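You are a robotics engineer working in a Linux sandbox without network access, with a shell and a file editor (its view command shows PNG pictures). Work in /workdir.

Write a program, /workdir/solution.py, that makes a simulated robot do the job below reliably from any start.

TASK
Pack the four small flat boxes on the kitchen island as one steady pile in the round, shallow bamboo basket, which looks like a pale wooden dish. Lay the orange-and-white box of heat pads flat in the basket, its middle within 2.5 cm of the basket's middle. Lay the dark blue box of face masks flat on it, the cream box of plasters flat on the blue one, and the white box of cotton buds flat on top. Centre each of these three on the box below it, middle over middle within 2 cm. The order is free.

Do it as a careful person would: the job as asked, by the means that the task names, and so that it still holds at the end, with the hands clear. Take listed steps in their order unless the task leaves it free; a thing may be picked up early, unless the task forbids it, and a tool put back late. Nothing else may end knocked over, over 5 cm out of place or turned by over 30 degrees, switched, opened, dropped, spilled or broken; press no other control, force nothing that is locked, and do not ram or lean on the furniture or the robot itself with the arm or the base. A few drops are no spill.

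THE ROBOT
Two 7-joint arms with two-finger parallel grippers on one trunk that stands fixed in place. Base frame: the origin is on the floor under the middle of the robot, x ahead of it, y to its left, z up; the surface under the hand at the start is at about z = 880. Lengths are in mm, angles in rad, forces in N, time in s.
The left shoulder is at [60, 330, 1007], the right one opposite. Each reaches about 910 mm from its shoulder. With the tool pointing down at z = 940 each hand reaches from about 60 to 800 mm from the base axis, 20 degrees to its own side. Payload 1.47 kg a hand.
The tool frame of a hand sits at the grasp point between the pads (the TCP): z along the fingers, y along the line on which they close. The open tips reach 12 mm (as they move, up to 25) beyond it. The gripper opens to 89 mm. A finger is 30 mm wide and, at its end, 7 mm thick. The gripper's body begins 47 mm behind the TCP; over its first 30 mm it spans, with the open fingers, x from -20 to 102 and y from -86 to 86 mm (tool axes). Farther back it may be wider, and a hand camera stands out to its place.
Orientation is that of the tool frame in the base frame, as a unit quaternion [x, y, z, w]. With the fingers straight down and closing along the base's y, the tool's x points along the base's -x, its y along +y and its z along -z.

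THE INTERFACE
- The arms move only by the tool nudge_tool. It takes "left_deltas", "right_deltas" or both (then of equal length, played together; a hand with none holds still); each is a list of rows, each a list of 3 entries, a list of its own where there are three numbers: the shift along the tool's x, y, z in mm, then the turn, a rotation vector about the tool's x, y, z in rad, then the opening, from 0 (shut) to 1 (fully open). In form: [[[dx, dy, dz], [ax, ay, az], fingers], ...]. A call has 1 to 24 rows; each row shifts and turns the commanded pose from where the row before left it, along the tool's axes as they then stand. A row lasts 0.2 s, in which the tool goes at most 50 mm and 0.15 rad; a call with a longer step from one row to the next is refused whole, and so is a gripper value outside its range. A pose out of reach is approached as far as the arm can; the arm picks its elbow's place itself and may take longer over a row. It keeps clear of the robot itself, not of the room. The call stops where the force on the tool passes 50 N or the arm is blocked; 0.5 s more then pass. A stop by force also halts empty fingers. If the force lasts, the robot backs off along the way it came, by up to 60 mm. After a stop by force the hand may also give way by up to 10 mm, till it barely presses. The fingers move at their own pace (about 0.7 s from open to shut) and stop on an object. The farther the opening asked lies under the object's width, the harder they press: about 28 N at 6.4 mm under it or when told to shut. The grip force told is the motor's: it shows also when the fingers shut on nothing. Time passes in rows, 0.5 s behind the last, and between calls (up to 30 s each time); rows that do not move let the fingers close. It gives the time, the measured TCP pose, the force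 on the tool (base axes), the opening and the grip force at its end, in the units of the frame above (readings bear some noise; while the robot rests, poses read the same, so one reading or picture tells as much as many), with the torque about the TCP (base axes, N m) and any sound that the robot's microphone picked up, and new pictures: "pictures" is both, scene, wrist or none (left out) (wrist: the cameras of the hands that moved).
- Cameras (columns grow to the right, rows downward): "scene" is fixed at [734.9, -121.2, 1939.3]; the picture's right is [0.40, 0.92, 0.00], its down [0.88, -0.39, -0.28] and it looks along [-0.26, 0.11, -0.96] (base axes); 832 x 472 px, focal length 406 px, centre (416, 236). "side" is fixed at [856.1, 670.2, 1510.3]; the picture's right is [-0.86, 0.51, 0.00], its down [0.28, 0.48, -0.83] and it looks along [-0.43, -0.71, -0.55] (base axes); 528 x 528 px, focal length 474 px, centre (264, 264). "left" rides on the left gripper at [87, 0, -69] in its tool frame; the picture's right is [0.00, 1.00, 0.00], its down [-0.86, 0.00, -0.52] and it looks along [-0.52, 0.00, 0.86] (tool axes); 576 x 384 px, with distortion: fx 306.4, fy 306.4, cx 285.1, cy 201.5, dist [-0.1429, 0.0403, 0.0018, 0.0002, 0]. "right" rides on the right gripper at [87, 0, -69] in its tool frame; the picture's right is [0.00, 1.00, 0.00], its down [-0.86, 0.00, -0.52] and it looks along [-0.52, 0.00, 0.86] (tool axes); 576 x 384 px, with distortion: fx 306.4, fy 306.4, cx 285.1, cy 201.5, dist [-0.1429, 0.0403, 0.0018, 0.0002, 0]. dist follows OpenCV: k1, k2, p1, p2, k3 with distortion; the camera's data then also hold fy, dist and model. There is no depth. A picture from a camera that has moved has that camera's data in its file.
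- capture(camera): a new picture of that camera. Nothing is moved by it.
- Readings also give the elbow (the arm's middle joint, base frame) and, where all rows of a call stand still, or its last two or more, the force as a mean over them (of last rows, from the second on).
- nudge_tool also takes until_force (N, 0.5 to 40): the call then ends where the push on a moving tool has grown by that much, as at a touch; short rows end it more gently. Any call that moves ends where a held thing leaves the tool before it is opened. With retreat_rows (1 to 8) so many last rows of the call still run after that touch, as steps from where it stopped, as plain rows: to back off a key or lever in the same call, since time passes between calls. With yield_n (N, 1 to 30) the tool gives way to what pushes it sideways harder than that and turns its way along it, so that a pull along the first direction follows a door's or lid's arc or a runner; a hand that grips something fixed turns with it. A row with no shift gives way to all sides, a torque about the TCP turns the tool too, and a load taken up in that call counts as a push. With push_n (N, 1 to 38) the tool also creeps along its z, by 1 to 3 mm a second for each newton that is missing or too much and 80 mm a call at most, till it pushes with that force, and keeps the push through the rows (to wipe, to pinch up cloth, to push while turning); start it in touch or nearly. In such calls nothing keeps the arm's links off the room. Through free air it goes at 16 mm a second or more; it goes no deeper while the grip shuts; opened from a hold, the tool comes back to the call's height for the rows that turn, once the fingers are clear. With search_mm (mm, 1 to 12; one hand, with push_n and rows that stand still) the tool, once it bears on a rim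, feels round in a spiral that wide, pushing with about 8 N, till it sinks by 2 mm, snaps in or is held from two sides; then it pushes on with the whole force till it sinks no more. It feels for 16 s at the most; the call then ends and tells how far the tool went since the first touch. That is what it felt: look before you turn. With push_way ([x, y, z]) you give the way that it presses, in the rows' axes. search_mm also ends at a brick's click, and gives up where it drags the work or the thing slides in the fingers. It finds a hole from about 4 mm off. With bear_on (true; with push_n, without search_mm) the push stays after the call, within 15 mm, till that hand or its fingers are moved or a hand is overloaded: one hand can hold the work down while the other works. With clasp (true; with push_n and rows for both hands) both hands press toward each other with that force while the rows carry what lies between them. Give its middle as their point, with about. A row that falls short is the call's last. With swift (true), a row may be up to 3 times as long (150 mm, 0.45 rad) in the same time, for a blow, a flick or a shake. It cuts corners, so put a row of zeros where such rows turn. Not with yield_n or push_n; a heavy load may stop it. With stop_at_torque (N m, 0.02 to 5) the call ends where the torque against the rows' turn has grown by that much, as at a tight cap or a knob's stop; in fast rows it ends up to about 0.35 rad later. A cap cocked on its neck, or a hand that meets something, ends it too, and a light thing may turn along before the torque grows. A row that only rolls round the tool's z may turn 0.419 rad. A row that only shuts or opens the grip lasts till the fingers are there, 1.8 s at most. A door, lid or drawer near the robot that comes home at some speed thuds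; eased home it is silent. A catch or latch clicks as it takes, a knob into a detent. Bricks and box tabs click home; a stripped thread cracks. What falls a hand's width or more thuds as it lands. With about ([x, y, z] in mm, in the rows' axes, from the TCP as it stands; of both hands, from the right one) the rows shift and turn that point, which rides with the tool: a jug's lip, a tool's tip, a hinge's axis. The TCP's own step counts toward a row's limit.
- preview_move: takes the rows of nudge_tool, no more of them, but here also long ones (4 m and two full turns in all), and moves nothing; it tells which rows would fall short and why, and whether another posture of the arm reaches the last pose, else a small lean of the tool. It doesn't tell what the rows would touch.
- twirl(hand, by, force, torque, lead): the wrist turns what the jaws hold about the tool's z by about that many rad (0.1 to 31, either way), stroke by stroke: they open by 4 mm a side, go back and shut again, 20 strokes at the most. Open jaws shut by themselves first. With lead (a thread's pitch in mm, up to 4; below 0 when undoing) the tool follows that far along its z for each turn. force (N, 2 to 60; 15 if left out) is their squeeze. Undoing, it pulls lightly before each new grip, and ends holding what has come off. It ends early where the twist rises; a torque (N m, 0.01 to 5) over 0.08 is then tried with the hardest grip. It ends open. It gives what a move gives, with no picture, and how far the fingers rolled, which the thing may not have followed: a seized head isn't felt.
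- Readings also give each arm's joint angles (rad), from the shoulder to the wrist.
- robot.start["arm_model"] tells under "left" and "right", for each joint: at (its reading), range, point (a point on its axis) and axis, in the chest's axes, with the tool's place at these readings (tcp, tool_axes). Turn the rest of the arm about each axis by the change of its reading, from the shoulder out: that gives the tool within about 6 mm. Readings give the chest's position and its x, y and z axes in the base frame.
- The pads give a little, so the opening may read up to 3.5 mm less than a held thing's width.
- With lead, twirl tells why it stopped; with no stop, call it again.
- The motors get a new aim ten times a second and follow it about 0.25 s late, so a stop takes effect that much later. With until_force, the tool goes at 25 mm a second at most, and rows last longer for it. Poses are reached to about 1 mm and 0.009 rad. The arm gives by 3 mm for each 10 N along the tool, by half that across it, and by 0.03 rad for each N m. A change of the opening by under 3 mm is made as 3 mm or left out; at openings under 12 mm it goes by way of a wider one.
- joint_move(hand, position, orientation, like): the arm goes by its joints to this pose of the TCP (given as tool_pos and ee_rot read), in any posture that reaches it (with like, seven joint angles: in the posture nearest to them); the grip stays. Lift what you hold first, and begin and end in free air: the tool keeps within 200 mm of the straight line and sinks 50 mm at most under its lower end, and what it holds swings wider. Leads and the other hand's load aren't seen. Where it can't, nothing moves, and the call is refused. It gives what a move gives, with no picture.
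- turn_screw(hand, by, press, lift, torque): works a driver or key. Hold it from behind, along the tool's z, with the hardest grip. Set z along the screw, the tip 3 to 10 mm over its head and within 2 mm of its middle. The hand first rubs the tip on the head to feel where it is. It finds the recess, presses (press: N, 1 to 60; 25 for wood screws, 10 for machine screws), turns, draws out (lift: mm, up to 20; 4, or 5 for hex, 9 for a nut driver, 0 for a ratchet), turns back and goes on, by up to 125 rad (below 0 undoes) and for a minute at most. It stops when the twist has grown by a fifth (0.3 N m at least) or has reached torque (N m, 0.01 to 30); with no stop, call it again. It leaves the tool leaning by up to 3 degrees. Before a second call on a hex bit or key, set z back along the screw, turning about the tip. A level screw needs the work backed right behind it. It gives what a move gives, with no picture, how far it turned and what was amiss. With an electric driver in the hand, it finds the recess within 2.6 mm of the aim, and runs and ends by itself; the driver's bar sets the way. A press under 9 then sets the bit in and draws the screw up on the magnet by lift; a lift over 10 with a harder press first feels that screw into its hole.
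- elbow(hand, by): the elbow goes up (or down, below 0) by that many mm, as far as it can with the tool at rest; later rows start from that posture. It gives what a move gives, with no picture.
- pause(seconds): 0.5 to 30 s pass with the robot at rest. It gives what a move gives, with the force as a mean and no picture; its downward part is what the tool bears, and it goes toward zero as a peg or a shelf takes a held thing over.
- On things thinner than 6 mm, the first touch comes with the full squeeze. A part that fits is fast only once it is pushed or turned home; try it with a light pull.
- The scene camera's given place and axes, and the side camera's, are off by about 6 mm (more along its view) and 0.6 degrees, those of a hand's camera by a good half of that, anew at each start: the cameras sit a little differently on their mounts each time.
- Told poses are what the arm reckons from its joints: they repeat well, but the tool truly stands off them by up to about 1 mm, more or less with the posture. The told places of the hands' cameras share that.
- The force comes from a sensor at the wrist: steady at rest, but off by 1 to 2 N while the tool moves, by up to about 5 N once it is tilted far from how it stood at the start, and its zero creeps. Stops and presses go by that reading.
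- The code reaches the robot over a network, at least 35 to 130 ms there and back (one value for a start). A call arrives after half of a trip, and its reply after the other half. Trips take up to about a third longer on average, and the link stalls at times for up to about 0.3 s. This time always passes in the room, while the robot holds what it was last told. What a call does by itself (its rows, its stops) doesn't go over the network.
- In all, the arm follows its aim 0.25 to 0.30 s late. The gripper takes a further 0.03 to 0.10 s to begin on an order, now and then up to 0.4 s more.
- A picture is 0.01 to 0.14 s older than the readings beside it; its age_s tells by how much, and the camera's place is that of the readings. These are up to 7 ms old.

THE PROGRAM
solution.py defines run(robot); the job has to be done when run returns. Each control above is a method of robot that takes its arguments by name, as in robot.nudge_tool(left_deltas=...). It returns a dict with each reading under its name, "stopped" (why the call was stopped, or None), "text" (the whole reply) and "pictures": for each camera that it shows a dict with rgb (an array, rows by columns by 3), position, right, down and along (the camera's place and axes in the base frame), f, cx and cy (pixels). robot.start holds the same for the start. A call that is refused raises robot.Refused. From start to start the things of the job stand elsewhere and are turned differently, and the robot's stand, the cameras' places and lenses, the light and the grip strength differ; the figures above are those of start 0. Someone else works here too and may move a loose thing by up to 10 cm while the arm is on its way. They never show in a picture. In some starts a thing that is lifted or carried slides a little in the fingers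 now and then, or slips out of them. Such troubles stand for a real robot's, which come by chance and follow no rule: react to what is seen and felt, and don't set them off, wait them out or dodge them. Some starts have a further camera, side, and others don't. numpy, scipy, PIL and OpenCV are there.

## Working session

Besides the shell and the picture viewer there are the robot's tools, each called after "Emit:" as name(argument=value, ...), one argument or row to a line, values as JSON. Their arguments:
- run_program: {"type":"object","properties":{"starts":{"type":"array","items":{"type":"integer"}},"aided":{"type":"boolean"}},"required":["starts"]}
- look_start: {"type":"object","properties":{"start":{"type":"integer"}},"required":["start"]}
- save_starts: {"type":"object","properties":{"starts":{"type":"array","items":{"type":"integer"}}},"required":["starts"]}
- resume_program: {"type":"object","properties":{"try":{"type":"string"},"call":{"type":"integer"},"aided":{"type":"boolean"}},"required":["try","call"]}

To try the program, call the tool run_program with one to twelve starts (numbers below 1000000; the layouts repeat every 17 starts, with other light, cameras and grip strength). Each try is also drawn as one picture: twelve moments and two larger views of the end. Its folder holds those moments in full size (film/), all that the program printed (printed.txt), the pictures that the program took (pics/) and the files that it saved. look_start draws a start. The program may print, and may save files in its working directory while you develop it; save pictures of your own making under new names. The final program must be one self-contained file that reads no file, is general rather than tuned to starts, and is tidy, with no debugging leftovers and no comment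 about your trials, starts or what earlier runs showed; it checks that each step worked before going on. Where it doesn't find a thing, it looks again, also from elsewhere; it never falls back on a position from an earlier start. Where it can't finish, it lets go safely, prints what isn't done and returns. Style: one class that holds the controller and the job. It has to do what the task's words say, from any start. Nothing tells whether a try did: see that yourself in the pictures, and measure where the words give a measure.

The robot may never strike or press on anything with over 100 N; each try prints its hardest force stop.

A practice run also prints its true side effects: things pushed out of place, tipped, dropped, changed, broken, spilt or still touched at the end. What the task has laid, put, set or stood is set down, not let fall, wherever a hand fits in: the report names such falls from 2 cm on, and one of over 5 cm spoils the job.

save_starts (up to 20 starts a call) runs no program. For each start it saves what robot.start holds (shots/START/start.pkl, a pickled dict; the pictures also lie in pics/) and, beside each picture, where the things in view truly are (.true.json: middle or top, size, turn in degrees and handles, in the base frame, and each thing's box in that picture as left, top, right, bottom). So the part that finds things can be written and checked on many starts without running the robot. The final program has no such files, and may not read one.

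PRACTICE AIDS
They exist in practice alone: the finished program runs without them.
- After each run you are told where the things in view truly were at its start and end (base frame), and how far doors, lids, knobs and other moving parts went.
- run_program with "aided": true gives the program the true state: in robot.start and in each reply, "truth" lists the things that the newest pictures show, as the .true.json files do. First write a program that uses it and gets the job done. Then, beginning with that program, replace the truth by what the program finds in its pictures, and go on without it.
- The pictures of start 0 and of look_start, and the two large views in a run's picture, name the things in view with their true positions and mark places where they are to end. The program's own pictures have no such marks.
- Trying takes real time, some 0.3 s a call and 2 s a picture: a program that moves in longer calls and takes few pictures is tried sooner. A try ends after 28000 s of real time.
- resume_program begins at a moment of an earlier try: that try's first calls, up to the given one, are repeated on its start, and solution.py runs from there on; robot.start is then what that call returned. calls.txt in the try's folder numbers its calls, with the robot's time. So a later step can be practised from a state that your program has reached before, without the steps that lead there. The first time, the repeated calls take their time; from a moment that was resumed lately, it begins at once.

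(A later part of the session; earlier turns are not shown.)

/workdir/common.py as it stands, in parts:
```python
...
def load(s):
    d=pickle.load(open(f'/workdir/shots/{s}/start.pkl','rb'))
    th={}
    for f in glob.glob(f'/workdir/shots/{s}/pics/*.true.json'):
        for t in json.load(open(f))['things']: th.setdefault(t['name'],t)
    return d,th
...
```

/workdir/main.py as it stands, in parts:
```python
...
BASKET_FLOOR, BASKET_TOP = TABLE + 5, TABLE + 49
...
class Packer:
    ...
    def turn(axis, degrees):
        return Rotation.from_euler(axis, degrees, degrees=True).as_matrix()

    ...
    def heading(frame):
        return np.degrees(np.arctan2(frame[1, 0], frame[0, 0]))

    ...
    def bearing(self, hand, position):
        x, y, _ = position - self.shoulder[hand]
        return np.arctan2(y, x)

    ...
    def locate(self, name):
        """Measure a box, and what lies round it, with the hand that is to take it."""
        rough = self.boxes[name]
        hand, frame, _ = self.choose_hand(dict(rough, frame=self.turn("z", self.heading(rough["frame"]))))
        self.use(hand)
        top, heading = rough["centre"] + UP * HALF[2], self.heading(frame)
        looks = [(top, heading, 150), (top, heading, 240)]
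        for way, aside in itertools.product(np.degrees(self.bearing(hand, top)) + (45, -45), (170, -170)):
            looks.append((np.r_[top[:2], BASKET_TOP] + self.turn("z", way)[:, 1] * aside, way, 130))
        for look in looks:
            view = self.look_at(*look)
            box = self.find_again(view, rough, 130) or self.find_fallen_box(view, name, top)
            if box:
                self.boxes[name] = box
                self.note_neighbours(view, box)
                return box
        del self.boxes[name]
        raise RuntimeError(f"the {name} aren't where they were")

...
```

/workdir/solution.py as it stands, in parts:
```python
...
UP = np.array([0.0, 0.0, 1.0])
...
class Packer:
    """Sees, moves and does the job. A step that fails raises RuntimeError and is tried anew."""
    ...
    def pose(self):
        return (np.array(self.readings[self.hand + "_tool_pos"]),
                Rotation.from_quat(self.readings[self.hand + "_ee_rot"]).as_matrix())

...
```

```bash
cd /workdir && sed -n 720,1100p main.py; cat build.py; cat inject2_tail.py
```

```text
    def plan_grasp(self, box, frame, grasp):
        """The room for the fingers, the TCP's place and the opening of the best grasp."""
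        rotation = frame @ grasp
        shut = np.vstack(self.finger_points(HELD_WIDTH))
        depth = -(shut @ grasp.T)[:, 2].min() + 3 - HALF[2]
        plans = []
        for along, rise in itertools.product((0, -8, 8, -16, 16, -24, 24), (0, 3, 6, 10, 14)):
            position = box["centre"] + frame @ (along, 0, depth + rise)
            tips = position + shut @ rotation.T
            fits = min(tips[:, 2].min() - TABLE, self.gaps(tips, box["name"]).min())
            spare = ARM_LIMIT - self.stretch(self.hand, position + 55 * frame[:, 2], rotation)
            for opening in OPENINGS:
                room = min(self.hand_room((position, rotation), opening, box["name"]),
                           opening / 2 - HALF[1], 7 if fits > 1.5 else fits - 1.5, spare + LEAST_ROOM)
                merit = room - 0.08 * abs(along) - 0.3 * rise - 0.01 * opening
                plans.append((merit, room, position, opening))
        return max(plans, key=lambda plan: (plan[1] >= LEAST_ROOM, plan[0]))[1:]

    def plan_slides(self, box, wanted, frame):
        """Ways to slide a box, within its own footprint, that give the fingers room at the wanted box."""
        name, outline = box["name"], self.outline(box)
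        now = min(self.gaps(outline, name).min(), 5)
        level, slides = self.turn("z", self.heading(frame)), []
        for along, across in itertools.product((0, -20, 20, -40, 40), (0, -14, 14, -27, 27)):
            shift = box["frame"] @ (along, across, 0) * (1, 1, 0)
            grasp = self.least_tilt(self.hand, level, box["centre"] + UP * 70 + [[0], [1]] * shift)
            free = all(self.gaps(outline + shift * part, name).min() >= now - 1 for part in (0.5, 1))
            if free and grasp is not None:
                self.boxes[name] = dict(box, centre=box["centre"] + shift)
                room, position, _ = self.plan_grasp(self.boxes[wanted], frame, grasp)
                merit = room - 0.15 * np.linalg.norm(shift) - 0.3 * position[2] + (name == wanted)
                slides.append((merit, room, box, shift, level @ grasp))
        self.boxes[name] = box
        return slides

    def make_room(self, wanted, frame, room):
        """Draw a box, or its neighbour, aside by its top; tell whether there was a way to."""
        near = [box for box in self.boxes.values() if self.on_table(box)
                and self.apart(box["centre"], wanted["centre"]) < 130]
        slides = [slide for box in near for slide in self.plan_slides(box, wanted["name"], frame)
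                  if slide[1] > min(room + 4, LEAST_ROOM)]
        if not slides:
            return False
        box, shift, rotation = max(slides, key=lambda slide: (slide[1] > LEAST_ROOM, slide[0]))[2:]
        contact = box["centre"] + UP * HALF[2] - self.fingertip(35, rotation)
        self.opening[self.hand] = 35
        self.move((contact + UP * 40, rotation))
        seen = self.find_again(self.look(), box, 20)
        if seen and self.apart(seen["centre"], box["centre"]) < 10:
            if self.feel((contact - UP * 6, rotation), 3, 11) < 12:
                count = int(np.linalg.norm(shift) / 4) + 1
                rows = [np.zeros((2, 3))] * 2 + [(rotation.T @ shift / count, np.zeros(3))] * count
                self.play(rows, push_n=3.5, push_way=(rotation.T @ -UP).tolist())
                self.boxes[box["name"]] = dict(box, centre=box["centre"] + shift)
        self.play(self.rows([(self.pose()[0] + UP * 30, rotation)], 15))
        return True

    def tip_back(self, box):
        """Tip a box that stands on edge onto its back, if that is toward the basket."""
        normal = box["frame"][:, 2] * (1, 1, 0)
        edge = np.r_[box["centre"][:2], self.corners(box)[:, 2].max() - 12]
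        level = self.turn("z", np.degrees(self.bearing(self.hand, edge)))
        grasp = self.least_tilt(self.hand, level, edge + UP * 60 + [[45], [-20]] * normal)
        if grasp is None or self.in_basket(box) or normal @ (edge - self.basket) < 0:
            raise RuntimeError(f"the {box['name']} stand on edge and can't be tipped back safely")
        rotation = level @ grasp
        touch = edge - self.fingertip(0, rotation)
        self.opening[self.hand] = 0
        self.travel((touch + 45 * normal, rotation))
        self.feel((touch - 8 * normal, rotation), 4, 60)
        self.move((self.pose()[0] + 10 * normal + UP * 50, rotation))
        self.boxes[box["name"]] = dict(box, centre=box["centre"] - 35 * normal, frame=level)

    def reach_round(self, box, frame, grasp):
        """Bring the open fingers round a box, checking on the way that it is still there."""
        name, rotation, normal = box["name"], frame @ grasp, frame[:, 2]
        _, position, opening = self.plan_grasp(box, frame, grasp)
        self.opening[self.hand] = opening
        above = max(40.0, 55.0 - (box["centre"][2] - HALF[2] - TABLE))
        self.move((position + normal * above - 25 * rotation[:, 2], rotation),
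                  (position + normal * above, rotation))
        seen = self.find_again(self.look(), box, 25)
        if not seen or np.linalg.norm(seen["centre"] - box["centre"]) > 8:
            return False
        position = position + seen["centre"] - box["centre"]
        if abs((position - self.pose()[0]) @ frame[:, 1]) > 1.5:
            self.move((position + normal * above, rotation))
        left = self.feel((position, rotation), 6, 3)
        unmoved = self.still_there(self.look(), seen)
        if unmoved and left < 5:
            self.boxes[name] = seen
            return True
        if unmoved:
            self.snags += [self.pose()[0] + rotation @ finger[:6].mean(0)
                           for finger in self.finger_points(opening + 7)]
        self.move((self.pose()[0] + normal * above, rotation))
        return False

    def pick(self, name):
        self.snags, slides = [], 0
        for _ in range(6):
            box = self.locate(name)
            if self.lean(box["frame"]) > 72:
                self.tip_back(box)
                continue
            hand, frame, grasp = self.choose_hand(box)
            if hand != self.hand:
                continue
            room = self.plan_grasp(box, frame, grasp)[0]
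            if room < LEAST_ROOM and slides < 2 and self.make_room(box, frame, room):
                slides += 1
            elif self.reach_round(box, frame, grasp):
                break
        else:
            raise RuntimeError(f"the fingers can't get round the {name}")
        self.snags = []
        self.set_opening(GRIP_OPENING)
        if not self.gripping():
            self.set_opening(self.opening[self.hand])
        if not self.gripping():
            raise RuntimeError(f"the grip on the {name} failed")
        box = self.boxes.pop(name)
        if self.on_table(box):
            self.spots.insert(0, dict(box, frame=frame))
        position, rotation = self.pose()
        self.held = dict(name=name, centre=rotation.T @ (box["centre"] - position) * (1, 0, 1),
                         frame=grasp.T @ self.turn("z", 0 if box["frame"][:, 0] @ frame[:, 0] > 0 else 180))

    # Laying a box

    def held_box(self):
        position, rotation = self.pose()
        return dict(name=self.held["name"], centre=position + rotation @ self.held["centre"],
                    frame=rotation @ self.held["frame"])

    def look_past_box(self):
        """Measure how the box now sits in the hand; give the picture with the box masked."""
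        view = self.look()
        position, rotation = self.pose()
        x, y, z = rotation.T
        moves = np.array([np.r_[x, 0, 0, 0], np.r_[y, 0, 0, 0], np.r_[z, 0, 0, 0], np.r_[0, 0, 0, y]])
        box, best = self.held_box(), dict(score=0.0)
        for swing, sink in itertools.product((0, 10, -10, 22, -22), (0, 6, 12, 18)):
            guess = dict(box, centre=box["centre"] - UP * sink,
                         frame=Rotation.from_rotvec(np.radians(swing) * y).as_matrix() @ box["frame"])
            best = max(best, self.fit(view, guess, moves), key=lambda fit: fit["score"])
            if best["score"] > 0.8:
                break
        if best["score"] > GOOD_MATCH:
            self.held.update(centre=rotation.T @ (best["centre"] - position), frame=rotation.T @ best["frame"])
        self.hide(view, self.corners(self.held_box()))
        return view

    def holding(self, bottom, frame):
        """The tool's pose that has the held box in a frame, with the middle of its underside at bottom."""
        rotation = frame @ self.held["frame"].T
        return bottom + UP * HALF[2] - rotation @ self.held["centre"], rotation

    def carry(self, bottom, frame):
        """Carry the held box to a place, as low as is clear of everything on the way."""
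        box = self.held_box()
        start = np.r_[box["centre"][:2], self.corners(box)[:, 2].min()]
        high = self.skyline() + CARRY_GAP
        near = [other for other in self.boxes.values() if self.apart(other["centre"], start) < 190]
        first = max([BASKET_TOP] + [self.corners(other)[:, 2].max() for other in near]) + CARRY_GAP
        position, rotation = self.pose()
        path = [(position + UP * (first - start[2]), rotation)] if start[2] < first else []
        way = np.linspace(start, bottom, 11)
        early = next((point for point in way[1:5] if self.apart(point, self.basket) < 210), way[5])
        if self.apart(start, bottom) > 30:
            path += [self.holding(np.r_[point[:2], high], frame) for point in (early, bottom)]
        self.move(*path, self.holding(bottom, frame))

    def set_down(self, bottom, frame, slack=4.0):
        """Lower the held box till it rests at about this place, and only then let it go."""
        beyond = 10.0
        left = self.feel(self.holding(bottom - UP * beyond, frame), 3, beyond + slack)
        if left > beyond + slack:
            self.look_past_box()
        if not self.readings["stopped"] or self.corners(self.held_box())[:, 2].min() > bottom[2] + slack + 2:
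            self.move((self.pose()[0] + UP * 20, self.pose()[1]))
            return False
        self.let_go()
        return True

    def let_go(self):
        box, self.held = self.held_box(), None
        self.boxes[box["name"]] = box
        position, rotation = self.pose()
        self.set_opening(next((opening for opening in OPENINGS[1:]
                               if self.hand_room((position, rotation), opening, box["name"]) > 2), OPENINGS[-1]))
        self.move((position + UP * 32, rotation))

    def held_frame(self, point, heading):
        """The held box's frame for laying it at a point, or None if that is out of reach."""
        flip = self.turn("z", 0 if self.held["frame"][0, 0] > 0 else 180)
        frame = self.lay_frame(self.hand, (self.held["frame"] @ flip).T, point, heading)
        return None if frame is None else frame @ flip

    def see_support(self, frame):
        """Look past the held box, from a few places; tell whether what it is to lie on is in order."""
        rotation = frame @ self.held["frame"].T
        way = self.turn("z", self.heading(rotation))[:, 0]
        for short in (66, 90, 50) if self.pile else (-10, -45, 25):
            place = self.support(len(self.pile)) - way * (short + self.lean(rotation))
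            self.carry(np.r_[place[:2], self.skyline() + CARRY_GAP], frame)
            view = self.look_past_box()
            if self.still_there(view, self.boxes[self.pile[-1]]) if self.pile else self.glimpse_basket(view):
                return True
        return False

    def lay_on_pile(self):
        """Lay the held box. A support that stays hidden after a fresh look at it is found by touch."""
        name, level = self.held["name"], len(self.pile)
        below = self.boxes[self.pile[-1]] if self.pile else self.held_box()
        frame = self.held_frame(self.support(level), self.heading(below["frame"]))
        if frame is None:
            raise RuntimeError(f"the place for the {name} is out of reach")
        if not self.see_support(frame) and name not in self.doubts:
            self.doubts.add(name)
            raise RuntimeError(f"what the {name} are to lie on isn't seen in its place")
        for _ in range(3):
            aim, basket = self.support(level), self.basket
            over = self.holding(np.r_[aim[:2], self.skyline() + CARRY_GAP], frame)
            self.move(over, self.holding(aim + UP * (CARRY_GAP if level else 45), frame))
            self.glimpse_basket(self.look_past_box())
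            if self.apart(self.basket, basket) > 10:
                raise RuntimeError("the basket has been moved")
            self.move(self.holding(aim + UP * (18 if level else 22), frame))
            if self.set_down(aim, frame):
                self.pile.append(name)
                self.doubts.discard(name)
                return
        raise RuntimeError(f"the {name} find no rest in the basket")

    def put_aside(self):
        """Set the held box down where a box has lain before; tell whether that could be done."""
        name, places = self.held["name"], []
        for spot in self.spots:
            bottom = np.r_[spot["centre"][:2], TABLE]
            frame = self.held_frame(bottom, self.heading(spot["frame"]))
            if frame is not None:
                room = min(self.gaps(self.outline(dict(spot, frame=frame)), name).min(),
                           self.hand_room(self.holding(bottom, frame), OPENINGS[-1], name), 10)
                places.append((room - 0.01 * self.apart(bottom, self.pose()[0]), room, bottom, frame))
        for _, room, bottom, frame in sorted(places, key=lambda place: -place[0]):
            if room > -1:
                self.carry(np.r_[bottom[:2], BASKET_TOP + CARRY_GAP], frame)
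                self.look_past_box()
                if self.set_down(bottom, frame, slack=10):
                    return True
        return False

    # The job

    def next_box(self):
        """The box that the pile needs next, unless one has to be got out of the way first."""
        wanted = ORDER[len(self.pile)]
        astray = [box for name, box in self.boxes.items() if name not in self.pile
                  and (self.in_basket(box) or not self.on_table(box))]
        return max(astray, key=lambda box: box["centre"][2])["name"] if astray else wanted

    def step(self):
        """Lay one more box, or clear one away; tell whether the pile is finished."""
        if len(self.pile) == len(ORDER):
            self.park()
            basket = self.basket
            self.survey()
            if self.basket is basket:
                return len(self.pile) == len(ORDER)
        else:
            if not self.held:
                self.sweep(ORDER[len(self.pile)] if self.basket is None else self.next_box())
                self.pick(self.next_box())
            if self.held["name"] == ORDER[len(self.pile)] == self.next_box():
                self.lay_on_pile()
            elif not self.put_aside():
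                raise RuntimeError(f"there is no free place for the {self.held['name']}")
        self.inspect()
        return False

    def recover(self):
        """Get the hand empty and clear, and find out how things stand."""
        if self.held:
            self.survey()
            if not self.put_aside():
                return
        elif self.hand:
            self.set_opening(max(self.opening[self.hand], 80))
        self.park()
        self.survey()
        if self.basket is not None and not any(
                self.in_basket(box) for name, box in self.boxes.items() if name not in self.pile):
            self.inspect()

    def let_go_safely(self):
        if self.held and not self.put_aside():
            position, rotation = self.pose()
            self.feel((np.r_[position[:2], TABLE + 10], rotation), 4, 0)
            self.let_go()
        self.park()

    def run(self):
        failures = (RuntimeError, self.robot.Refused)
        for hand in HANDS:
            self.use(hand)
        setbacks = 0
        for attempt in range(ATTEMPTS):
            try:
                if setbacks or not attempt:
                    self.recover()
                if self.step():
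                    print("Done: the four boxes are piled in the basket.")
                    return
                setbacks = 0
            except failures as failure:
                print(f"Setback: {failure}.")
                setbacks += 1
                if setbacks == SETBACKS_IN_A_ROW:
                    break
        try:
            self.let_go_safely()
        except failures as failure:
            print(f"The hand isn't clear: {failure}.")
        print("Not done:", ", ".join(ORDER[len(self.pile):]) or "the last check of the pile")


def run(robot):
    Packer(robot).run()
import sys,textwrap
s=open('main.py').read().replace('@@PRINTS@@','\n'.join(textwrap.wrap(open('tpl.b64').read(),96)))
open('packer.py','w').write(s)
if 'debug' in sys.argv: s+=open('debug_tail.py').read()
open('solution.py','w').write(s)


_run = run
def run(robot):
    import os, re
    seed = int(re.search(r'start(\d+)', os.getcwd()).group(1))
    rng = np.random.default_rng(seed + 1000)
    k = int(rng.choice(KS)); want = rng.uniform(*RANGE)
    state = dict(done=False, P=None)
    init = Packer.__init__
    def new_init(self, r): init(self, r); state['P'] = self
    Packer.__init__ = new_init
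    step = Packer.step
    def new_step(self):
        return step(self) or len(self.pile) > k
    Packer.step = new_step
    class Inj:
        Refused = robot.Refused
        start = robot.start
        def __getattr__(s, name):
            f = getattr(robot, name)
            if name != 'nudge_tool': return f
            def call(**kw):
                P = state['P']
                if not state['done'] and P.held and P.held['name'] == ORDER[k]:
                    state['done'] = True
                    key = P.hand + '_deltas'; rows = kw[key]; z = [0, 0, 0]
                    pos, rot = P.pose(); p = pos.copy(); cut = len(rows) - 1
                    for i, row in enumerate(rows):
                        p = p + rot @ row[0]; rot = rot @ Rotation.from_rotvec(row[1]).as_matrix()
                        if (P.apart(p, pos) > want if BY == 'start' else P.apart(p, P.basket) < want): cut = i; break
                    rows2 = rows[:cut] + [[r[0], r[1], 80 / 88.7] for r in rows[cut:cut + 2]] + [[z, z, 80 / 88.7]]
                    f(**dict(kw, **{key: rows2}))
                    r = f(pictures='none', **{key: [[z, z, rows[0][2]]]})
                    print('INJECT', ORDER[k], 'after %.0f mm' % P.apart(p, pos), 'from basket %.0f' % P.apart(p, P.basket))
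                    return r
                return f(**kw)
            return call
    _run(Inj())
```

```bash
cd /workdir && cp main.py main_v4.py && python3 - <<'E'
s=open('main.py').read()
old='''        for way, aside in itertools.product(np.degrees(self.bearing(hand, top)) + (45, -45), (170, -170)):
            looks.append((np.r_[top[:2], BASKET_TOP] + self.turn("z", way)[:, 1] * aside, way, 130))
'''
new='''        inward = self.heading((self.basket - top)[:, None])
        for way in (inward, inward + 70, inward - 70):
            looks.append((np.r_[top[:2], BASKET_TOP] - 70 * self.turn("z", way)[:, 0], way, 150))
'''
assert old in s
open('main.py','w').write(s.replace(old,new))
E
python3 build.py debug && cat inject2_tail.py >> solution.py && echo "KS, RANGE, BY = [0], (128, 142), 'basket'" >> solution.py; cat runs/020_start8/printed.txt; cat runs/020_start2/printed.txt; cat show.py; cat debug_tail.py
```

```text
INJECT heat pads after 69 mm from basket 120
Setback: the heat pads slipped out of the fingers.
Setback: the heat pads aren't where they were.
Setback: the heat pads aren't found.
Setback: the heat pads aren't found.
Setback: the heat pads aren't found.
Setback: the heat pads aren't found.
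Not done: heat pads, face masks, plasters, cotton buds
INJECT heat pads after 158 mm from basket 119
Setback: the heat pads slipped out of the fingers.
Setback: the heat pads aren't where they were.
Setback: the heat pads aren't found.
Setback: the heat pads aren't found.
Setback: the heat pads aren't found.
Setback: the heat pads aren't found.
Not done: heat pads, face masks, plasters, cotton buds
import sys,pickle,numpy as np
from sheet import sheet
start,log=pickle.load(open(sys.argv[1]+'/shots.pkl','rb'))
idx=[int(a) for a in sys.argv[2:]]
if not idx:
    for i,(k,r,rd,held,p) in enumerate(log): print(i,rd['time_s'],list(r['pictures']),held and held['name'],p)
else:
    sheet([list(log[i][1]['pictures'].values())[0]['rgb'] for i in idx],'viz/show.png',labels=[f"{i} t={log[i][2]['time_s']}" for i in idx],cols=min(3,len(idx)))


def run(robot):
    import pickle, time, traceback
    log = []
    class Spy:
        Refused = robot.Refused
        start = robot.start
        def __getattr__(s, k):
            def call(**kw):
                r = getattr(robot, k)(**kw)
                if 'pictures' in r and r['pictures']: log.append((k, {a: b for a, b in r.items() if a != 'text'}, dict(P.readings, pictures=None, text=None), P.held and dict(P.held), len(P.pile)))
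                n[0] += 1
                return r
            return call
    n = [0]; out = open('trace.txt', 'w')
    def fmt(x):
        if isinstance(x, dict) and 'centre' in x: return f"<{x['name']} {np.round(x['centre'],1).tolist()} h{Packer.heading(x['frame']):.0f} l{Packer.lean(x['frame']):.1f} s{x.get('score',0):.2f}>"
        if isinstance(x, dict): return 'view'
        if isinstance(x, np.ndarray): return str(np.round(x, 1).tolist()) if x.ndim == 1 else f"R(h{Packer.heading(x):.0f} l{Packer.lean(x):.0f})"
        if isinstance(x, (tuple, list)): return '(' + ', '.join(fmt(y) for y in x) + ')'
        if isinstance(x, float): return f'{x:.1f}'
        return str(x)
    def trace(name, extra=None):
        f = getattr(Packer, name)
        def g(self, *a, **k):
            try: r = f(self, *a, **k)
            except Exception as e:
                print(n[0], self.readings['time_s'], name, fmt(a), 'RAISED', repr(e), file=out, flush=True); raise
            print(n[0], self.readings['time_s'], name, fmt(a), '->', fmt(r), extra(self) if extra else '', file=out, flush=True)
            return r
        setattr(Packer, name, g)
    for m in ('find_basket', 'find_box', 'find_fallen_box', 'choose_hand', 'make_room', 'tip_back', 'reach_round', 'pick', 'set_down', 'lay_on_pile', 'put_aside', 'inspect', 'recover', 'sweep', 'still_there', 'see_support'): trace(m)
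    trace('feel', lambda s: f"{s.readings[s.hand+'_force']} {str(s.readings['stopped'])[:18]}")
    trace('look_past_box', lambda s: fmt(s.held))
    f0 = Packer.reach_round
    def rr(self, *a):
        print('   plan', fmt(self.plan_grasp(*a)), file=out); return f0(self, *a)
    Packer.reach_round = rr
    P = Packer(Spy())
    try: P.run()
    finally: pickle.dump((robot.start, log), open('shots.pkl', 'wb'))
```

Emit:
run_program(
  starts=[8,2],
  aided=true,
)

```text
start 8: the program ran to its end; ended at 91 s after 42 calls; force stops 0; side effects: none; picture: runs/021_start8/film.png
truly, at the start (base frame, mm): heat pads box middle [376.0, 98.0, 894.0], turned 135.0 degrees; fruit basket top [552.0, 28.0, 885.0], turned 135.0 degrees; face masks box middle [421.0, 212.0, 894.0], turned 135.0 degrees; plasters box middle [640.0, -261.0, 894.0], turned 135.0 degrees; cotton buds box middle [789.0, -274.0, 894.0], turned 135.0 degrees; mandarin peel middle [530.0, 290.0, 884.0], turned 135.0 degrees; bamboo basket middle [552.0, 28.0, 904.0], turned 135.0 degrees; carrot top middle [583.0, 237.0, 894.0], turned 175.0 degrees; cabbage core middle [635.0, 185.0, 896.0], turned -145.0 degrees; utensil top drawer middle [446.0, 35.0, 748.0], slid to 0.0 (shut 0.0, open 276.0); wooden pestle middle [707.0, 184.0, 891.0], turned 143.0 degrees
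truly, at the end (base frame, mm): heat pads box middle [556.0, 32.0, 899.0], turned 139.0 degrees; fruit basket top [552.0, 28.0, 885.0], turned 135.0 degrees; face masks box middle [421.0, 212.0, 894.0], turned 135.0 degrees; plasters box middle [640.0, -261.0, 894.0], turned 135.0 degrees; cotton buds box middle [789.0, -274.0, 894.0], turned 135.0 degrees; bamboo basket middle [552.0, 28.0, 904.0], turned 135.0 degrees; cabbage core middle [635.0, 185.0, 896.0], turned -145.0 degrees; radish grating dish middle [742.0, 57.0, 892.0], turned 135.0 degrees; carrot top middle [583.0, 237.0, 894.0], turned 175.0 degrees; wooden pestle middle [707.0, 184.0, 891.0], turned 143.0 degrees; utensil top drawer middle [446.0, 35.0, 748.0], slid to 0.0 (shut 0.0, open 276.0); mandarin peel middle [530.0, 290.0, 884.0], turned 135.0 degrees; pickling cucumber middle [867.0, 10.0, 903.0], turned 127.0 degrees; wooden board middle [873.0, 4.0, 886.0], turned 135.0 degrees; pickling weight middle [838.0, 216.0, 942.0], turned 135.0 degrees; pickling cucumber middle [900.0, -22.0, 903.0], turned 135.0 degrees
truly, parts that move: utensil top drawer slides from 0 (shut) to 276 (open) mm: 0 at the start, 0 to 0 on the way, 0 at the end; utensil second drawer slides from 0 (shut) to 276 (open) mm: 0 at the start, 0 to 0 on the way, 0 at the end
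INJECT heat pads after 69 mm from basket 121
Setback: the heat pads slipped out of the fingers.
Done: the four boxes are piled in the basket.

start 2: the program ran to its end; ended at 86 s after 41 calls; force stops 0; side effects: none; picture: runs/021_start2/film.png
truly, at the start (base frame, mm): heat pads box middle [290.0, 115.0, 894.0], turned 135.0 degrees; fruit basket top [552.0, 28.0, 885.0], turned 135.0 degrees; face masks box middle [421.0, 185.0, 894.0], turned 135.0 degrees; plasters box middle [772.0, -276.0, 894.0], turned 135.0 degrees; cotton buds box middle [701.0, -86.0, 894.0], turned 135.0 degrees; bamboo basket middle [552.0, 28.0, 904.0], turned 135.0 degrees; mandarin peel middle [530.0, 290.0, 884.0], turned 135.0 degrees; carrot top middle [583.0, 237.0, 894.0], turned 175.0 degrees; cabbage core middle [635.0, 185.0, 896.0], turned -145.0 degrees; utensil top drawer middle [446.0, 35.0, 748.0], slid to 0.0 (shut 0.0, open 276.0); wooden pestle middle [707.0, 184.0, 891.0], turned 143.0 degrees
truly, at the end (base frame, mm): heat pads box middle [554.0, 28.0, 899.0], turned 139.0 degrees; fruit basket top [552.0, 28.0, 885.0], turned 135.0 degrees; face masks box middle [420.0, 187.0, 894.0], turned 133.0 degrees; plasters box middle [772.0, -276.0, 894.0], turned 135.0 degrees; cotton buds box middle [701.0, -86.0, 894.0], turned 135.0 degrees; bamboo basket middle [552.0, 28.0, 904.0], turned 135.0 degrees; cabbage core middle [635.0, 185.0, 896.0], turned -145.0 degrees; radish grating dish middle [742.0, 57.0, 892.0], turned 135.0 degrees; carrot top middle [583.0, 237.0, 894.0], turned 175.0 degrees; wooden pestle middle [707.0, 184.0, 891.0], turned 143.0 degrees; utensil top drawer middle [446.0, 35.0, 748.0], slid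 to 0.0 (shut 0.0, open 276.0); mandarin peel middle [530.0, 290.0, 884.0], turned 135.0 degrees; pickling cucumber middle [867.0, 10.0, 903.0], turned 127.0 degrees; wooden board middle [873.0, 4.0, 886.0], turned 135.0 degrees; pickling weight middle [838.0, 216.0, 942.0], turned 135.0 degrees; pickling cucumber middle [900.0, -22.0, 903.0], turned 135.0 degrees
truly, parts that move: utensil top drawer slides from 0 (shut) to 276 (open) mm: 0 at the start, 0 to 0 on the way, 0 at the end; utensil second drawer slides from 0 (shut) to 276 (open) mm: 0 at the start, 0 to 0 on the way, 0 at the end
INJECT heat pads after 158 mm from basket 119
Setback: the heat pads slipped out of the fingers.
Done: the four boxes are piled in the basket.
```

```bash
cd /workdir && cat runs/021_start8/trace.txt | cut -c1-220; echo; cat runs/021_start2/trace.txt | cut -c1-220 | sed -n 8,40p
```

```text
5 14.2 find_basket (view, [560.0, 0.0, 908.0], (440, 520)) -> [552.5, 15.0, 924.0] 
5 14.2 find_box (view, heat pads, [560.0, 0.0, 908.0], (440, 520)) -> <heat pads [377.6, 83.5, 894.0] h46 l0.0 s0.96> 
5 14.2 find_box (view, face masks, [560.0, 0.0, 908.0], (440, 520)) -> <face masks [421.9, 198.5, 894.0] h45 l0.0 s0.96> 
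5 14.2 find_box (view, plasters, [560.0, 0.0, 908.0], (440, 520)) -> <plasters [646.0, -274.5, 894.0] h46 l0.0 s0.93> 
5 14.2 find_box (view, cotton buds, [560.0, 0.0, 908.0], (440, 520)) -> <cotton buds [797.0, -287.0, 894.0] h46 l0.0 s0.95> 
12 31.4 find_basket (view, [552.5, 15.0, 924.0], (120, 120)) -> [551.0, 28.5, 924.0] 
12 31.4 inspect () -> None 
12 31.4 recover () -> None 
12 31.4 sweep (heat pads) -> None 
12 31.4 choose_hand (<heat pads [377.6, 83.5, 894.0] h46 l0.0 s0.96>) -> (left, R(h46 l0), R(h0 l0)) 
14 34.9 find_box (view, heat pads, [377.6, 83.5, 908.0], (130, 130), R(h0 l0)) -> <heat pads [374.0, 98.4, 894.0] h45 l0.0 s0.95> 
14 34.9 find_box (view, face masks, [421.9, 198.5, 908.0], (30, 30), R(h0 l0)) -> <face masks [418.7, 213.6, 894.0] h45 l0.0 s0.86> 
14 34.9 choose_hand (<heat pads [374.0, 98.4, 894.0] h45 l0.0 s0.95>) -> (left, R(h45 l0), R(h0 l0)) 
   plan (7.0, [374.0, 98.4, 901.7], 84.0)
16 37.4 find_box (view, heat pads, [374.0, 98.4, 908.0], (25, 25), R(h0 l0)) -> <heat pads [374.4, 97.9, 894.0] h45 l0.0 s0.96> 
17 40.6 feel (([374.4, 97.9, 901.7], R(h45 l0)), 6, 3) -> 0.8 [-0.3, -0.6, 0.4] None
18 40.6 still_there (view, <heat pads [374.4, 97.9, 894.0] h45 l0.0 s0.96>) -> True 
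18 40.6 reach_round (<heat pads [374.0, 98.4, 894.0] h45 l0.0 s0.95>, R(h45 l0), R(h0 l0)) -> True 
19 42.2 pick (heat pads) -> None 
20 45.7 see_support (R(h45 l0)) RAISED RuntimeError('the heat pads slipped out of the fingers')
20 45.7 lay_on_pile () RAISED RuntimeError('the heat pads slipped out of the fingers')
23 50.4 find_basket (view, [560.0, 0.0, 908.0], (440, 520)) -> [555.0, 15.0, 924.0] 
23 50.4 find_box (view, heat pads, [560.0, 0.0, 908.0], (440, 520)) -> None 
23 50.4 find_box (view, face masks, [560.0, 0.0, 908.0], (440, 520)) -> <face masks [421.9, 198.5, 894.0] h45 l0.0 s0.96> 
23 50.4 find_box (view, plasters, [560.0, 0.0, 908.0], (440, 520)) -> <plasters [646.0, -274.5, 894.0] h46 l0.0 s0.94> 
23 50.4 find_box (view, cotton buds, [560.0, 0.0, 908.0], (440, 520)) -> <cotton buds [797.0, -287.0, 894.0] h46 l0.0 s0.95> 
23 50.4 recover () -> None 
23 50.4 sweep (heat pads) -> None 
23 50.4 choose_hand (<heat pads [464.3, 67.5, 967.9] h45 l0.0 s0.00>) -> (left, R(h45 l0), R(h0 l0)) 
25 56.4 find_box (view, heat pads, [464.3, 67.5, 981.9], (130, 130), R(h0 l0)) -> None 
25 56.4 find_fallen_box (view, heat pads, [464.3, 67.5, 981.9]) -> <heat pads [409.9, 89.7, 911.5] h49 l46.3 s0.87> 
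25 56.4 find_box (view, face masks, [418.7, 213.6, 908.0], (30, 30), R(h0 l0)) -> <face masks [418.3, 213.1, 894.0] h45 l0.0 s0.95> 
25 56.4 choose_hand (<heat pads [409.9, 89.7, 911.5] h49 l46.3 s0.87>) -> (left, R(h49 l46), R(h0 l0)) 
   plan (3.6, [398.1, 100.0, 926.5], 80.0)
27 67.9 find_box (view, heat pads, [402.3, 96.4, 921.2], (25, 25), R(h49 l46)) -> <heat pads [411.8, 85.1, 910.1] h48 l44.4 s0.96> 
29 71.5 feel (([400.0, 95.4, 925.1], R(h49 l46)), 6, 3) -> 0.7 [-0.3, -0.8, -0.7] None
30 71.5 still_there (view, <heat pads [411.8, 85.1, 910.1] h48 l44.4 s0.96>) -> True 
30 71.5 reach_round (<heat pads [409.9, 89.7, 911.5] h49 l46.3 s0.87>, R(h49 l46), R(h0 l0)) -> True 
31 73.4 pick (heat pads) -> None 
33 78.0 look_past_box () -> view <heat pads [-3.3, -1.0, 22.5] h-0 l1.8 s0.00>
33 78.0 find_basket (view, [551.0, 28.5, 924.0], (5, 5)) -> [549.5, 27.0, 924.0] 
33 78.0 see_support (R(h49 l0)) -> True 
35 81.3 look_past_box () -> view <heat pads [-2.8, -0.9, 22.3] h-0 l1.8 s0.00>
35 81.3 find_basket (view, [551.0, 28.5, 924.0], (5, 5)) -> [549.5, 28.5, 924.0] 
37 86.9 feel (([553.1, 29.5, 911.4], R(h49 l2)), 3, 14.0) -> 7.6 [0.0, -1.3, -0.2] stopped in row 11 
39 88.9 set_down ([551.0, 28.5, 885.0], R(h49 l0)) -> True 
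39 88.9 lay_on_pile () -> None 
41 90.5 find_basket (view, [551.0, 28.5, 924.0], (120, 120)) -> [551.0, 27.0, 924.0] 
41 90.5 find_box (view, heat pads, [550.9, 28.5, 910.6], (100, 100), R(h0 l0)) -> <heat pads [554.4, 33.1, 899.0] h50 l0.0 s0.90> 
41 90.5 inspect () -> None 

12 31.1 recover () -> None 
12 31.1 sweep (heat pads) -> None 
12 31.1 choose_hand (<heat pads [298.6, 116.4, 894.0] h45 l0.0 s0.93>) -> (left, R(h45 l0), R(h0 l0)) 
14 34.5 find_box (view, heat pads, [298.6, 116.4, 908.0], (130, 130), R(h0 l0)) -> <heat pads [288.7, 114.5, 894.0] h45 l0.0 s0.97> 
14 34.5 find_box (view, face masks, [430.2, 186.8, 908.0], (30, 30), R(h0 l0)) -> None 
14 34.5 choose_hand (<heat pads [288.7, 114.5, 894.0] h45 l0.0 s0.97>) -> (left, R(h45 l0), R(h0 l0)) 
   plan (7.0, [288.7, 114.5, 901.7], 84.0)
16 36.6 find_box (view, heat pads, [288.7, 114.5, 908.0], (25, 25), R(h0 l0)) -> <heat pads [288.3, 114.4, 894.0] h45 l0.0 s0.98> 
17 39.7 feel (([288.3, 114.4, 901.7], R(h45 l0)), 6, 3) -> 1.5 [-0.1, -0.1, 0.0] None
18 39.7 still_there (view, <heat pads [288.3, 114.4, 894.0] h45 l0.0 s0.98>) -> True 
18 39.7 reach_round (<heat pads [288.7, 114.5, 894.0] h45 l0.0 s0.97>, R(h45 l0), R(h0 l0)) -> True 
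19 41.6 pick (heat pads) -> None 
20 45.7 see_support (R(h45 l0)) RAISED RuntimeError('the heat pads slipped out of the fingers')
20 45.7 lay_on_pile () RAISED RuntimeError('the heat pads slipped out of the fingers')
23 50.1 find_basket (view, [560.0, 0.0, 908.0], (440, 520)) -> [560.0, 27.5, 924.0] 
23 50.1 find_box (view, heat pads, [560.0, 0.0, 908.0], (440, 520)) -> None 
23 50.1 find_box (view, face masks, [560.0, 0.0, 908.0], (440, 520)) -> <face masks [429.2, 187.9, 894.0] h43 l0.0 s0.92> 
23 50.1 find_box (view, plasters, [560.0, 0.0, 908.0], (440, 520)) -> <plasters [779.5, -276.0, 894.0] h45 l0.0 s0.90> 
23 50.1 find_box (view, cotton buds, [560.0, 0.0, 908.0], (440, 520)) -> <cotton buds [708.8, -85.2, 894.0] h45 l0.0 s0.92> 
23 50.1 recover () -> None 
23 50.1 sweep (heat pads) -> None 
23 50.1 choose_hand (<heat pads [463.8, 62.1, 968.9] h45 l0.0 s0.00>) -> (left, R(h45 l0), R(h0 l0)) 
25 56.0 find_box (view, heat pads, [463.8, 62.1, 982.9], (130, 130), R(h0 l0)) -> None 
25 56.0 find_fallen_box (view, heat pads, [463.8, 62.1, 982.9]) -> <heat pads [419.2, 87.4, 915.0] h49 l54.8 s0.82> 
25 56.0 find_box (view, face masks, [430.2, 186.8, 908.0], (30, 30), R(h0 l0)) -> <face masks [419.6, 187.0, 894.0] h44 l0.0 s0.96> 
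25 56.0 choose_hand (<heat pads [419.2, 87.4, 915.0] h49 l54.8 s0.82>) -> (left, R(h49 l55), R(h0 l0)) 
25 56.0 make_room (<heat pads [419.2, 87.4, 915.0] h49 l54.8 s0.82>, R(h49 l55), 1.7) -> False 
   plan (1.7, [405.8, 99.0, 927.5], 77.0)
27 68.5 find_box (view, heat pads, [410.5, 94.9, 923.0], (25, 25), R(h49 l55)) -> <heat pads [419.0, 87.0, 915.8] h50 l54.4 s0.95> 
28 71.2 feel (([405.6, 98.6, 928.3], R(h49 l55)), 6, 3) -> 0.7 [-2.8, -2.2, 0.7] None
29 71.2 still_there (view, <heat pads [419.0, 87.0, 915.8] h50 l54.4 s0.95>) -> True 
29 71.2 reach_round (<heat pads [419.2, 87.4, 915.0] h49 l54.8 s0.82>, R(h49 l55), R(h0 l0)) -> True 
30 72.5 pick (heat pads) -> None 
```

View /workdir/runs/021_start8/film.png

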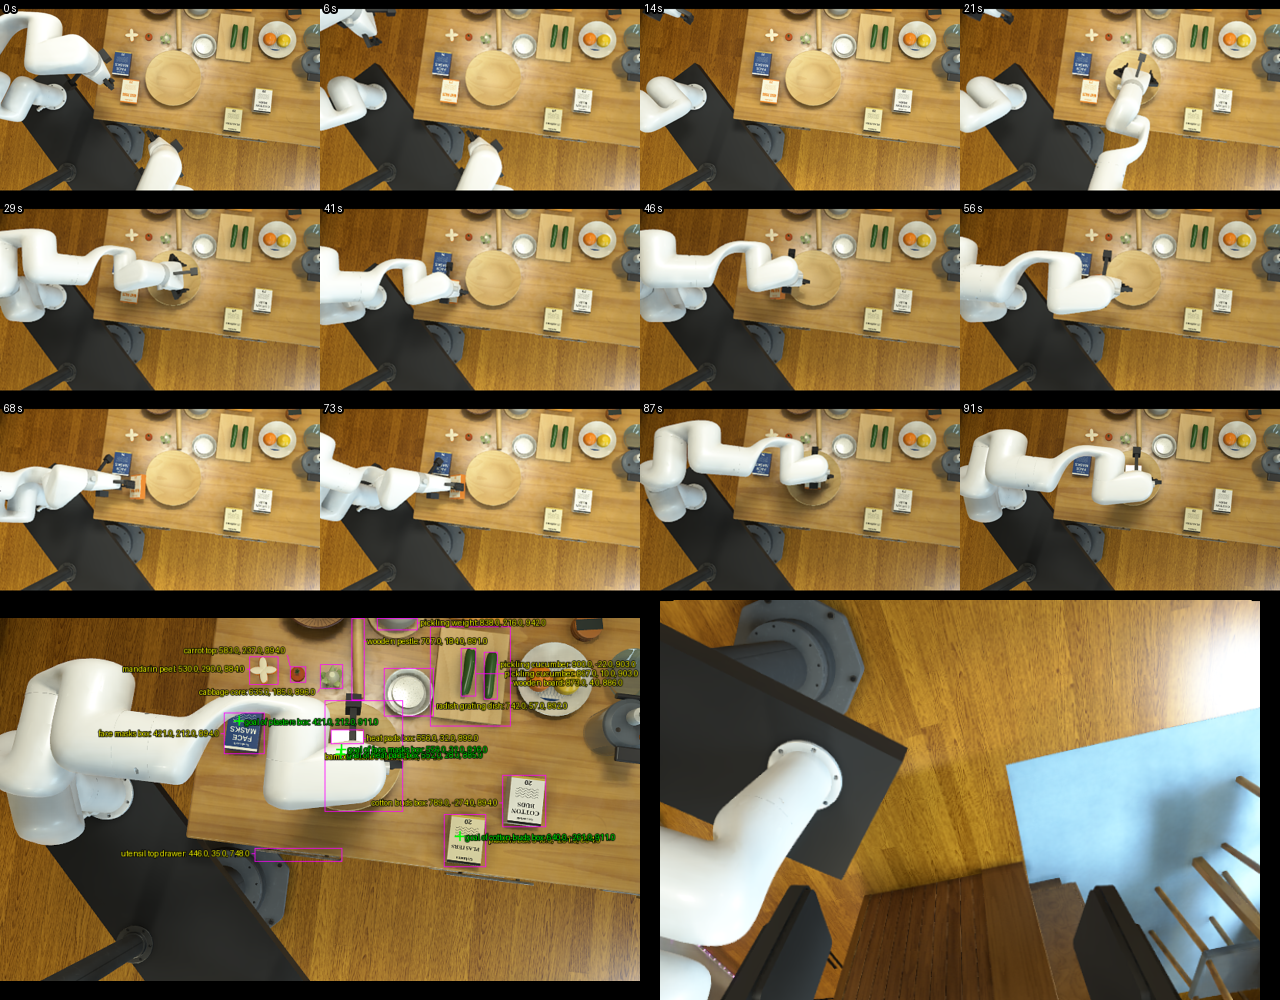

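```bash
cd /workdir && sed -n 15,32p runs/020_start8/calls.txt | cut -c1-160; sed -n 17,34p runs/020_start8/trace.txt | cut -c1-200;  sed -n 15,30p runs/020_start2/calls.txt | cut -c1-160; sed -n 17,30p runs/020_start2/trace.txt | cut -c1-200; ls runs/020_start8
```

```text
15 38.8 s nudge_tool
16 38.9 s capture
17 42.0 s nudge_tool
18 42.1 s capture
19 43.7 s nudge_tool
20 46.2 s nudge_tool
21 47.2 s nudge_tool
22 48.2 s nudge_tool
23 51.6 s nudge_tool
24 51.7 s capture
25 58.3 s nudge_tool
26 58.4 s capture
27 71.0 s nudge_tool
28 71.0 s capture
29 84.1 s nudge_tool
30 84.2 s capture
31 98.6 s nudge_tool
32 98.7 s capture
18 42.0 still_there (view, <heat pads [374.9, 97.6, 894.0] h45 l0.0 s0.98>) -> True 
18 42.0 reach_round (<heat pads [374.4, 98.2, 894.0] h45 l0.0 s0.96>, R(h45 l0), R(h0 l0)) -> True 
19 43.7 pick (heat pads) -> None 
20 47.2 see_support (R(h45 l0)) RAISED RuntimeError('the heat pads slipped out of the fingers')
20 47.2 lay_on_pile () RAISED RuntimeError('the heat pads slipped out of the fingers')
23 51.6 find_basket (view, [560.0, 0.0, 908.0], (440, 520)) -> [552.5, 15.0, 924.0] 
23 51.6 find_box (view, heat pads, [560.0, 0.0, 908.0], (440, 520)) -> None 
23 51.6 find_box (view, face masks, [560.0, 0.0, 908.0], (440, 520)) -> <face masks [421.9, 198.5, 894.0] h45 l0.0 s0.96> 
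23 51.6 find_box (view, plasters, [560.0, 0.0, 908.0], (440, 520)) -> <plasters [646.0, -274.5, 894.0] h46 l0.0 s0.94> 
23 51.6 find_box (view, cotton buds, [560.0, 0.0, 908.0], (440, 520)) -> <cotton buds [797.0, -287.0, 894.0] h46 l0.0 s0.95> 
23 51.6 recover () -> None 
23 51.6 sweep (heat pads) -> None 
23 51.6 choose_hand (<heat pads [463.6, 68.2, 967.3] h45 l0.0 s0.00>) -> (left, R(h45 l0), R(h0 l0)) 
25 58.3 find_box (view, heat pads, [463.6, 68.2, 981.3], (130, 130), R(h0 l0)) -> None 
25 58.3 find_fallen_box (view, heat pads, [463.6, 68.2, 981.3]) -> None 
27 71.0 find_box (view, heat pads, [463.6, 68.2, 981.3], (130, 130), R(h0 l0)) -> None 
27 71.0 find_fallen_box (view, heat pads, [463.6, 68.2, 981.3]) -> None 
29 84.1 find_box (view, heat pads, [463.6, 68.2, 981.3], (130, 130), R(h0 l0)) -> None 
15 35.4 s capture
16 37.6 s nudge_tool
17 37.6 s capture
18 40.7 s nudge_tool
19 40.8 s capture
20 42.6 s nudge_tool
21 45.8 s nudge_tool
22 46.8 s nudge_tool
23 47.8 s nudge_tool
24 51.3 s nudge_tool
25 51.3 s capture
26 57.7 s nudge_tool
27 57.8 s capture
28 70.2 s nudge_tool
29 70.2 s capture
30 82.8 s nudge_tool
19 40.7 still_there (view, <heat pads [287.9, 114.5, 894.0] h45 l0.0 s0.97>) -> True 
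19 40.7 reach_round (<heat pads [288.3, 114.8, 894.0] h45 l0.0 s0.96>, R(h45 l0), R(h0 l0)) -> True 
20 42.6 pick (heat pads) -> None 
21 46.8 see_support (R(h45 l0)) RAISED RuntimeError('the heat pads slipped out of the fingers')
21 46.8 lay_on_pile () RAISED RuntimeError('the heat pads slipped out of the fingers')
24 51.3 find_basket (view, [560.0, 0.0, 908.0], (440, 520)) -> [560.0, 27.5, 924.0] 
24 51.3 find_box (view, heat pads, [560.0, 0.0, 908.0], (440, 520)) -> None 
24 51.3 find_box (view, face masks, [560.0, 0.0, 908.0], (440, 520)) -> <face masks [429.8, 187.5, 894.0] h44 l0.0 s0.86> 
24 51.3 find_box (view, plasters, [560.0, 0.0, 908.0], (440, 520)) -> <plasters [779.5, -276.0, 894.0] h45 l0.0 s0.90> 
24 51.3 find_box (view, cotton buds, [560.0, 0.0, 908.0], (440, 520)) -> <cotton buds [708.8, -85.2, 894.0] h45 l0.0 s0.92> 
24 51.3 recover () -> None 
24 51.3 sweep (heat pads) -> None 
24 51.3 choose_hand (<heat pads [463.7, 63.0, 968.2] h45 l0.0 s0.00>) -> (left, R(h45 l0), R(h0 l0)) 
26 57.7 find_box (view, heat pads, [463.7, 63.0, 982.2], (130, 130), R(h0 l0)) -> None 
calls.txt
film
film.png
pics
printed.txt
shots.pkl
solution.py
trace.txt
```

```bash
cd /workdir && cat > resume_tail.py <<'E'


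_run = run
def run(robot):
    import os, re, pickle
    seed = int(re.search(r'start(\d+)', os.getcwd()).group(1))
    first = pickle.load(open(f'/workdir/runs/020_start{seed}/shots.pkl', 'rb'))[0]
    now = robot.start
    init = Packer.__init__
    def new_init(self, r):
        init(self, r)
        self.readings = now
        self.hand = 'left'
        position, rotation = self.pose()
        self.boxes['heat pads'] = dict(name='heat pads', centre=position - UP * 8, frame=self.turn('z', 45))
        self.spots = []
    Packer.__init__ = new_init
    step = Packer.step
    Packer.step = lambda self: step(self) or len(self.pile) > 0
    class R:
        Refused = robot.Refused
        start = first
        def __getattr__(s, name): return getattr(robot, name)
    _run(R())
E
python3 build.py debug && cat resume_tail.py >> solution.py
```

```text
(no output)
```

Emit:
resume_program(
  try="020_start8",
  call=22,
  aided=true,
)

```text
start 8: the program ran to its end; ended at 741 s after 135 calls; force stops 0; side effects: heat pads boxs was dropped, not set down; heat pads box was let fall 5 cm into its place; picture: runs/022_start8/film.png
truly, at the start (base frame, mm): heat pads box middle [376.0, 98.0, 894.0], turned 135.0 degrees; fruit basket top [552.0, 28.0, 885.0], turned 135.0 degrees; face masks box middle [421.0, 212.0, 894.0], turned 135.0 degrees; plasters box middle [640.0, -261.0, 894.0], turned 135.0 degrees; cotton buds box middle [789.0, -274.0, 894.0], turned 135.0 degrees; mandarin peel middle [530.0, 290.0, 884.0], turned 135.0 degrees; bamboo basket middle [552.0, 28.0, 904.0], turned 135.0 degrees; carrot top middle [583.0, 237.0, 894.0], turned 175.0 degrees; cabbage core middle [635.0, 185.0, 896.0], turned -145.0 degrees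; utensil top drawer middle [446.0, 35.0, 748.0], slid to 0.0 (shut 0.0, open 276.0); wooden pestle middle [707.0, 184.0, 891.0], turned 143.0 degrees
truly, at the end (base frame, mm): heat pads box middle [407.0, 107.0, 914.0], turned -43.0 degrees; fruit basket top [552.0, 28.0, 885.0], turned 135.0 degrees; face masks box middle [421.0, 212.0, 894.0], turned 135.0 degrees; plasters box middle [640.0, -261.0, 894.0], turned 135.0 degrees; cotton buds box middle [789.0, -274.0, 894.0], turned 135.0 degrees; mandarin peel middle [530.0, 290.0, 884.0], turned 135.0 degrees; carrot top middle [583.0, 237.0, 894.0], turned 175.0 degrees
truly, parts that move: utensil top drawer slides from 0 (shut) to 276 (open) mm: 0 at the start, 0 to 0 on the way, 0 at the end; utensil second drawer slides from 0 (shut) to 276 (open) mm: 0 at the start, 0 to 0 on the way, 0 at the end; vacuum keeper lid turns from 0 (shut) to 100 (open) degrees: -0 at the start, -0 to -0 on the way, -0 at the end; seasoning top drawer slides from 0 (shut) to 276 (open) mm: 0 at the start, 0 to 0 on the way, 0 at the end
Setback: the heat pads aren't where they were.
Setback: the heat pads aren't found.
Setback: the heat pads aren't found.
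Setback: the heat pads aren't found.
Setback: the heat pads aren't found.
Setback: the heat pads aren't found.
Not done: heat pads, face masks, plasters, cotton buds
```

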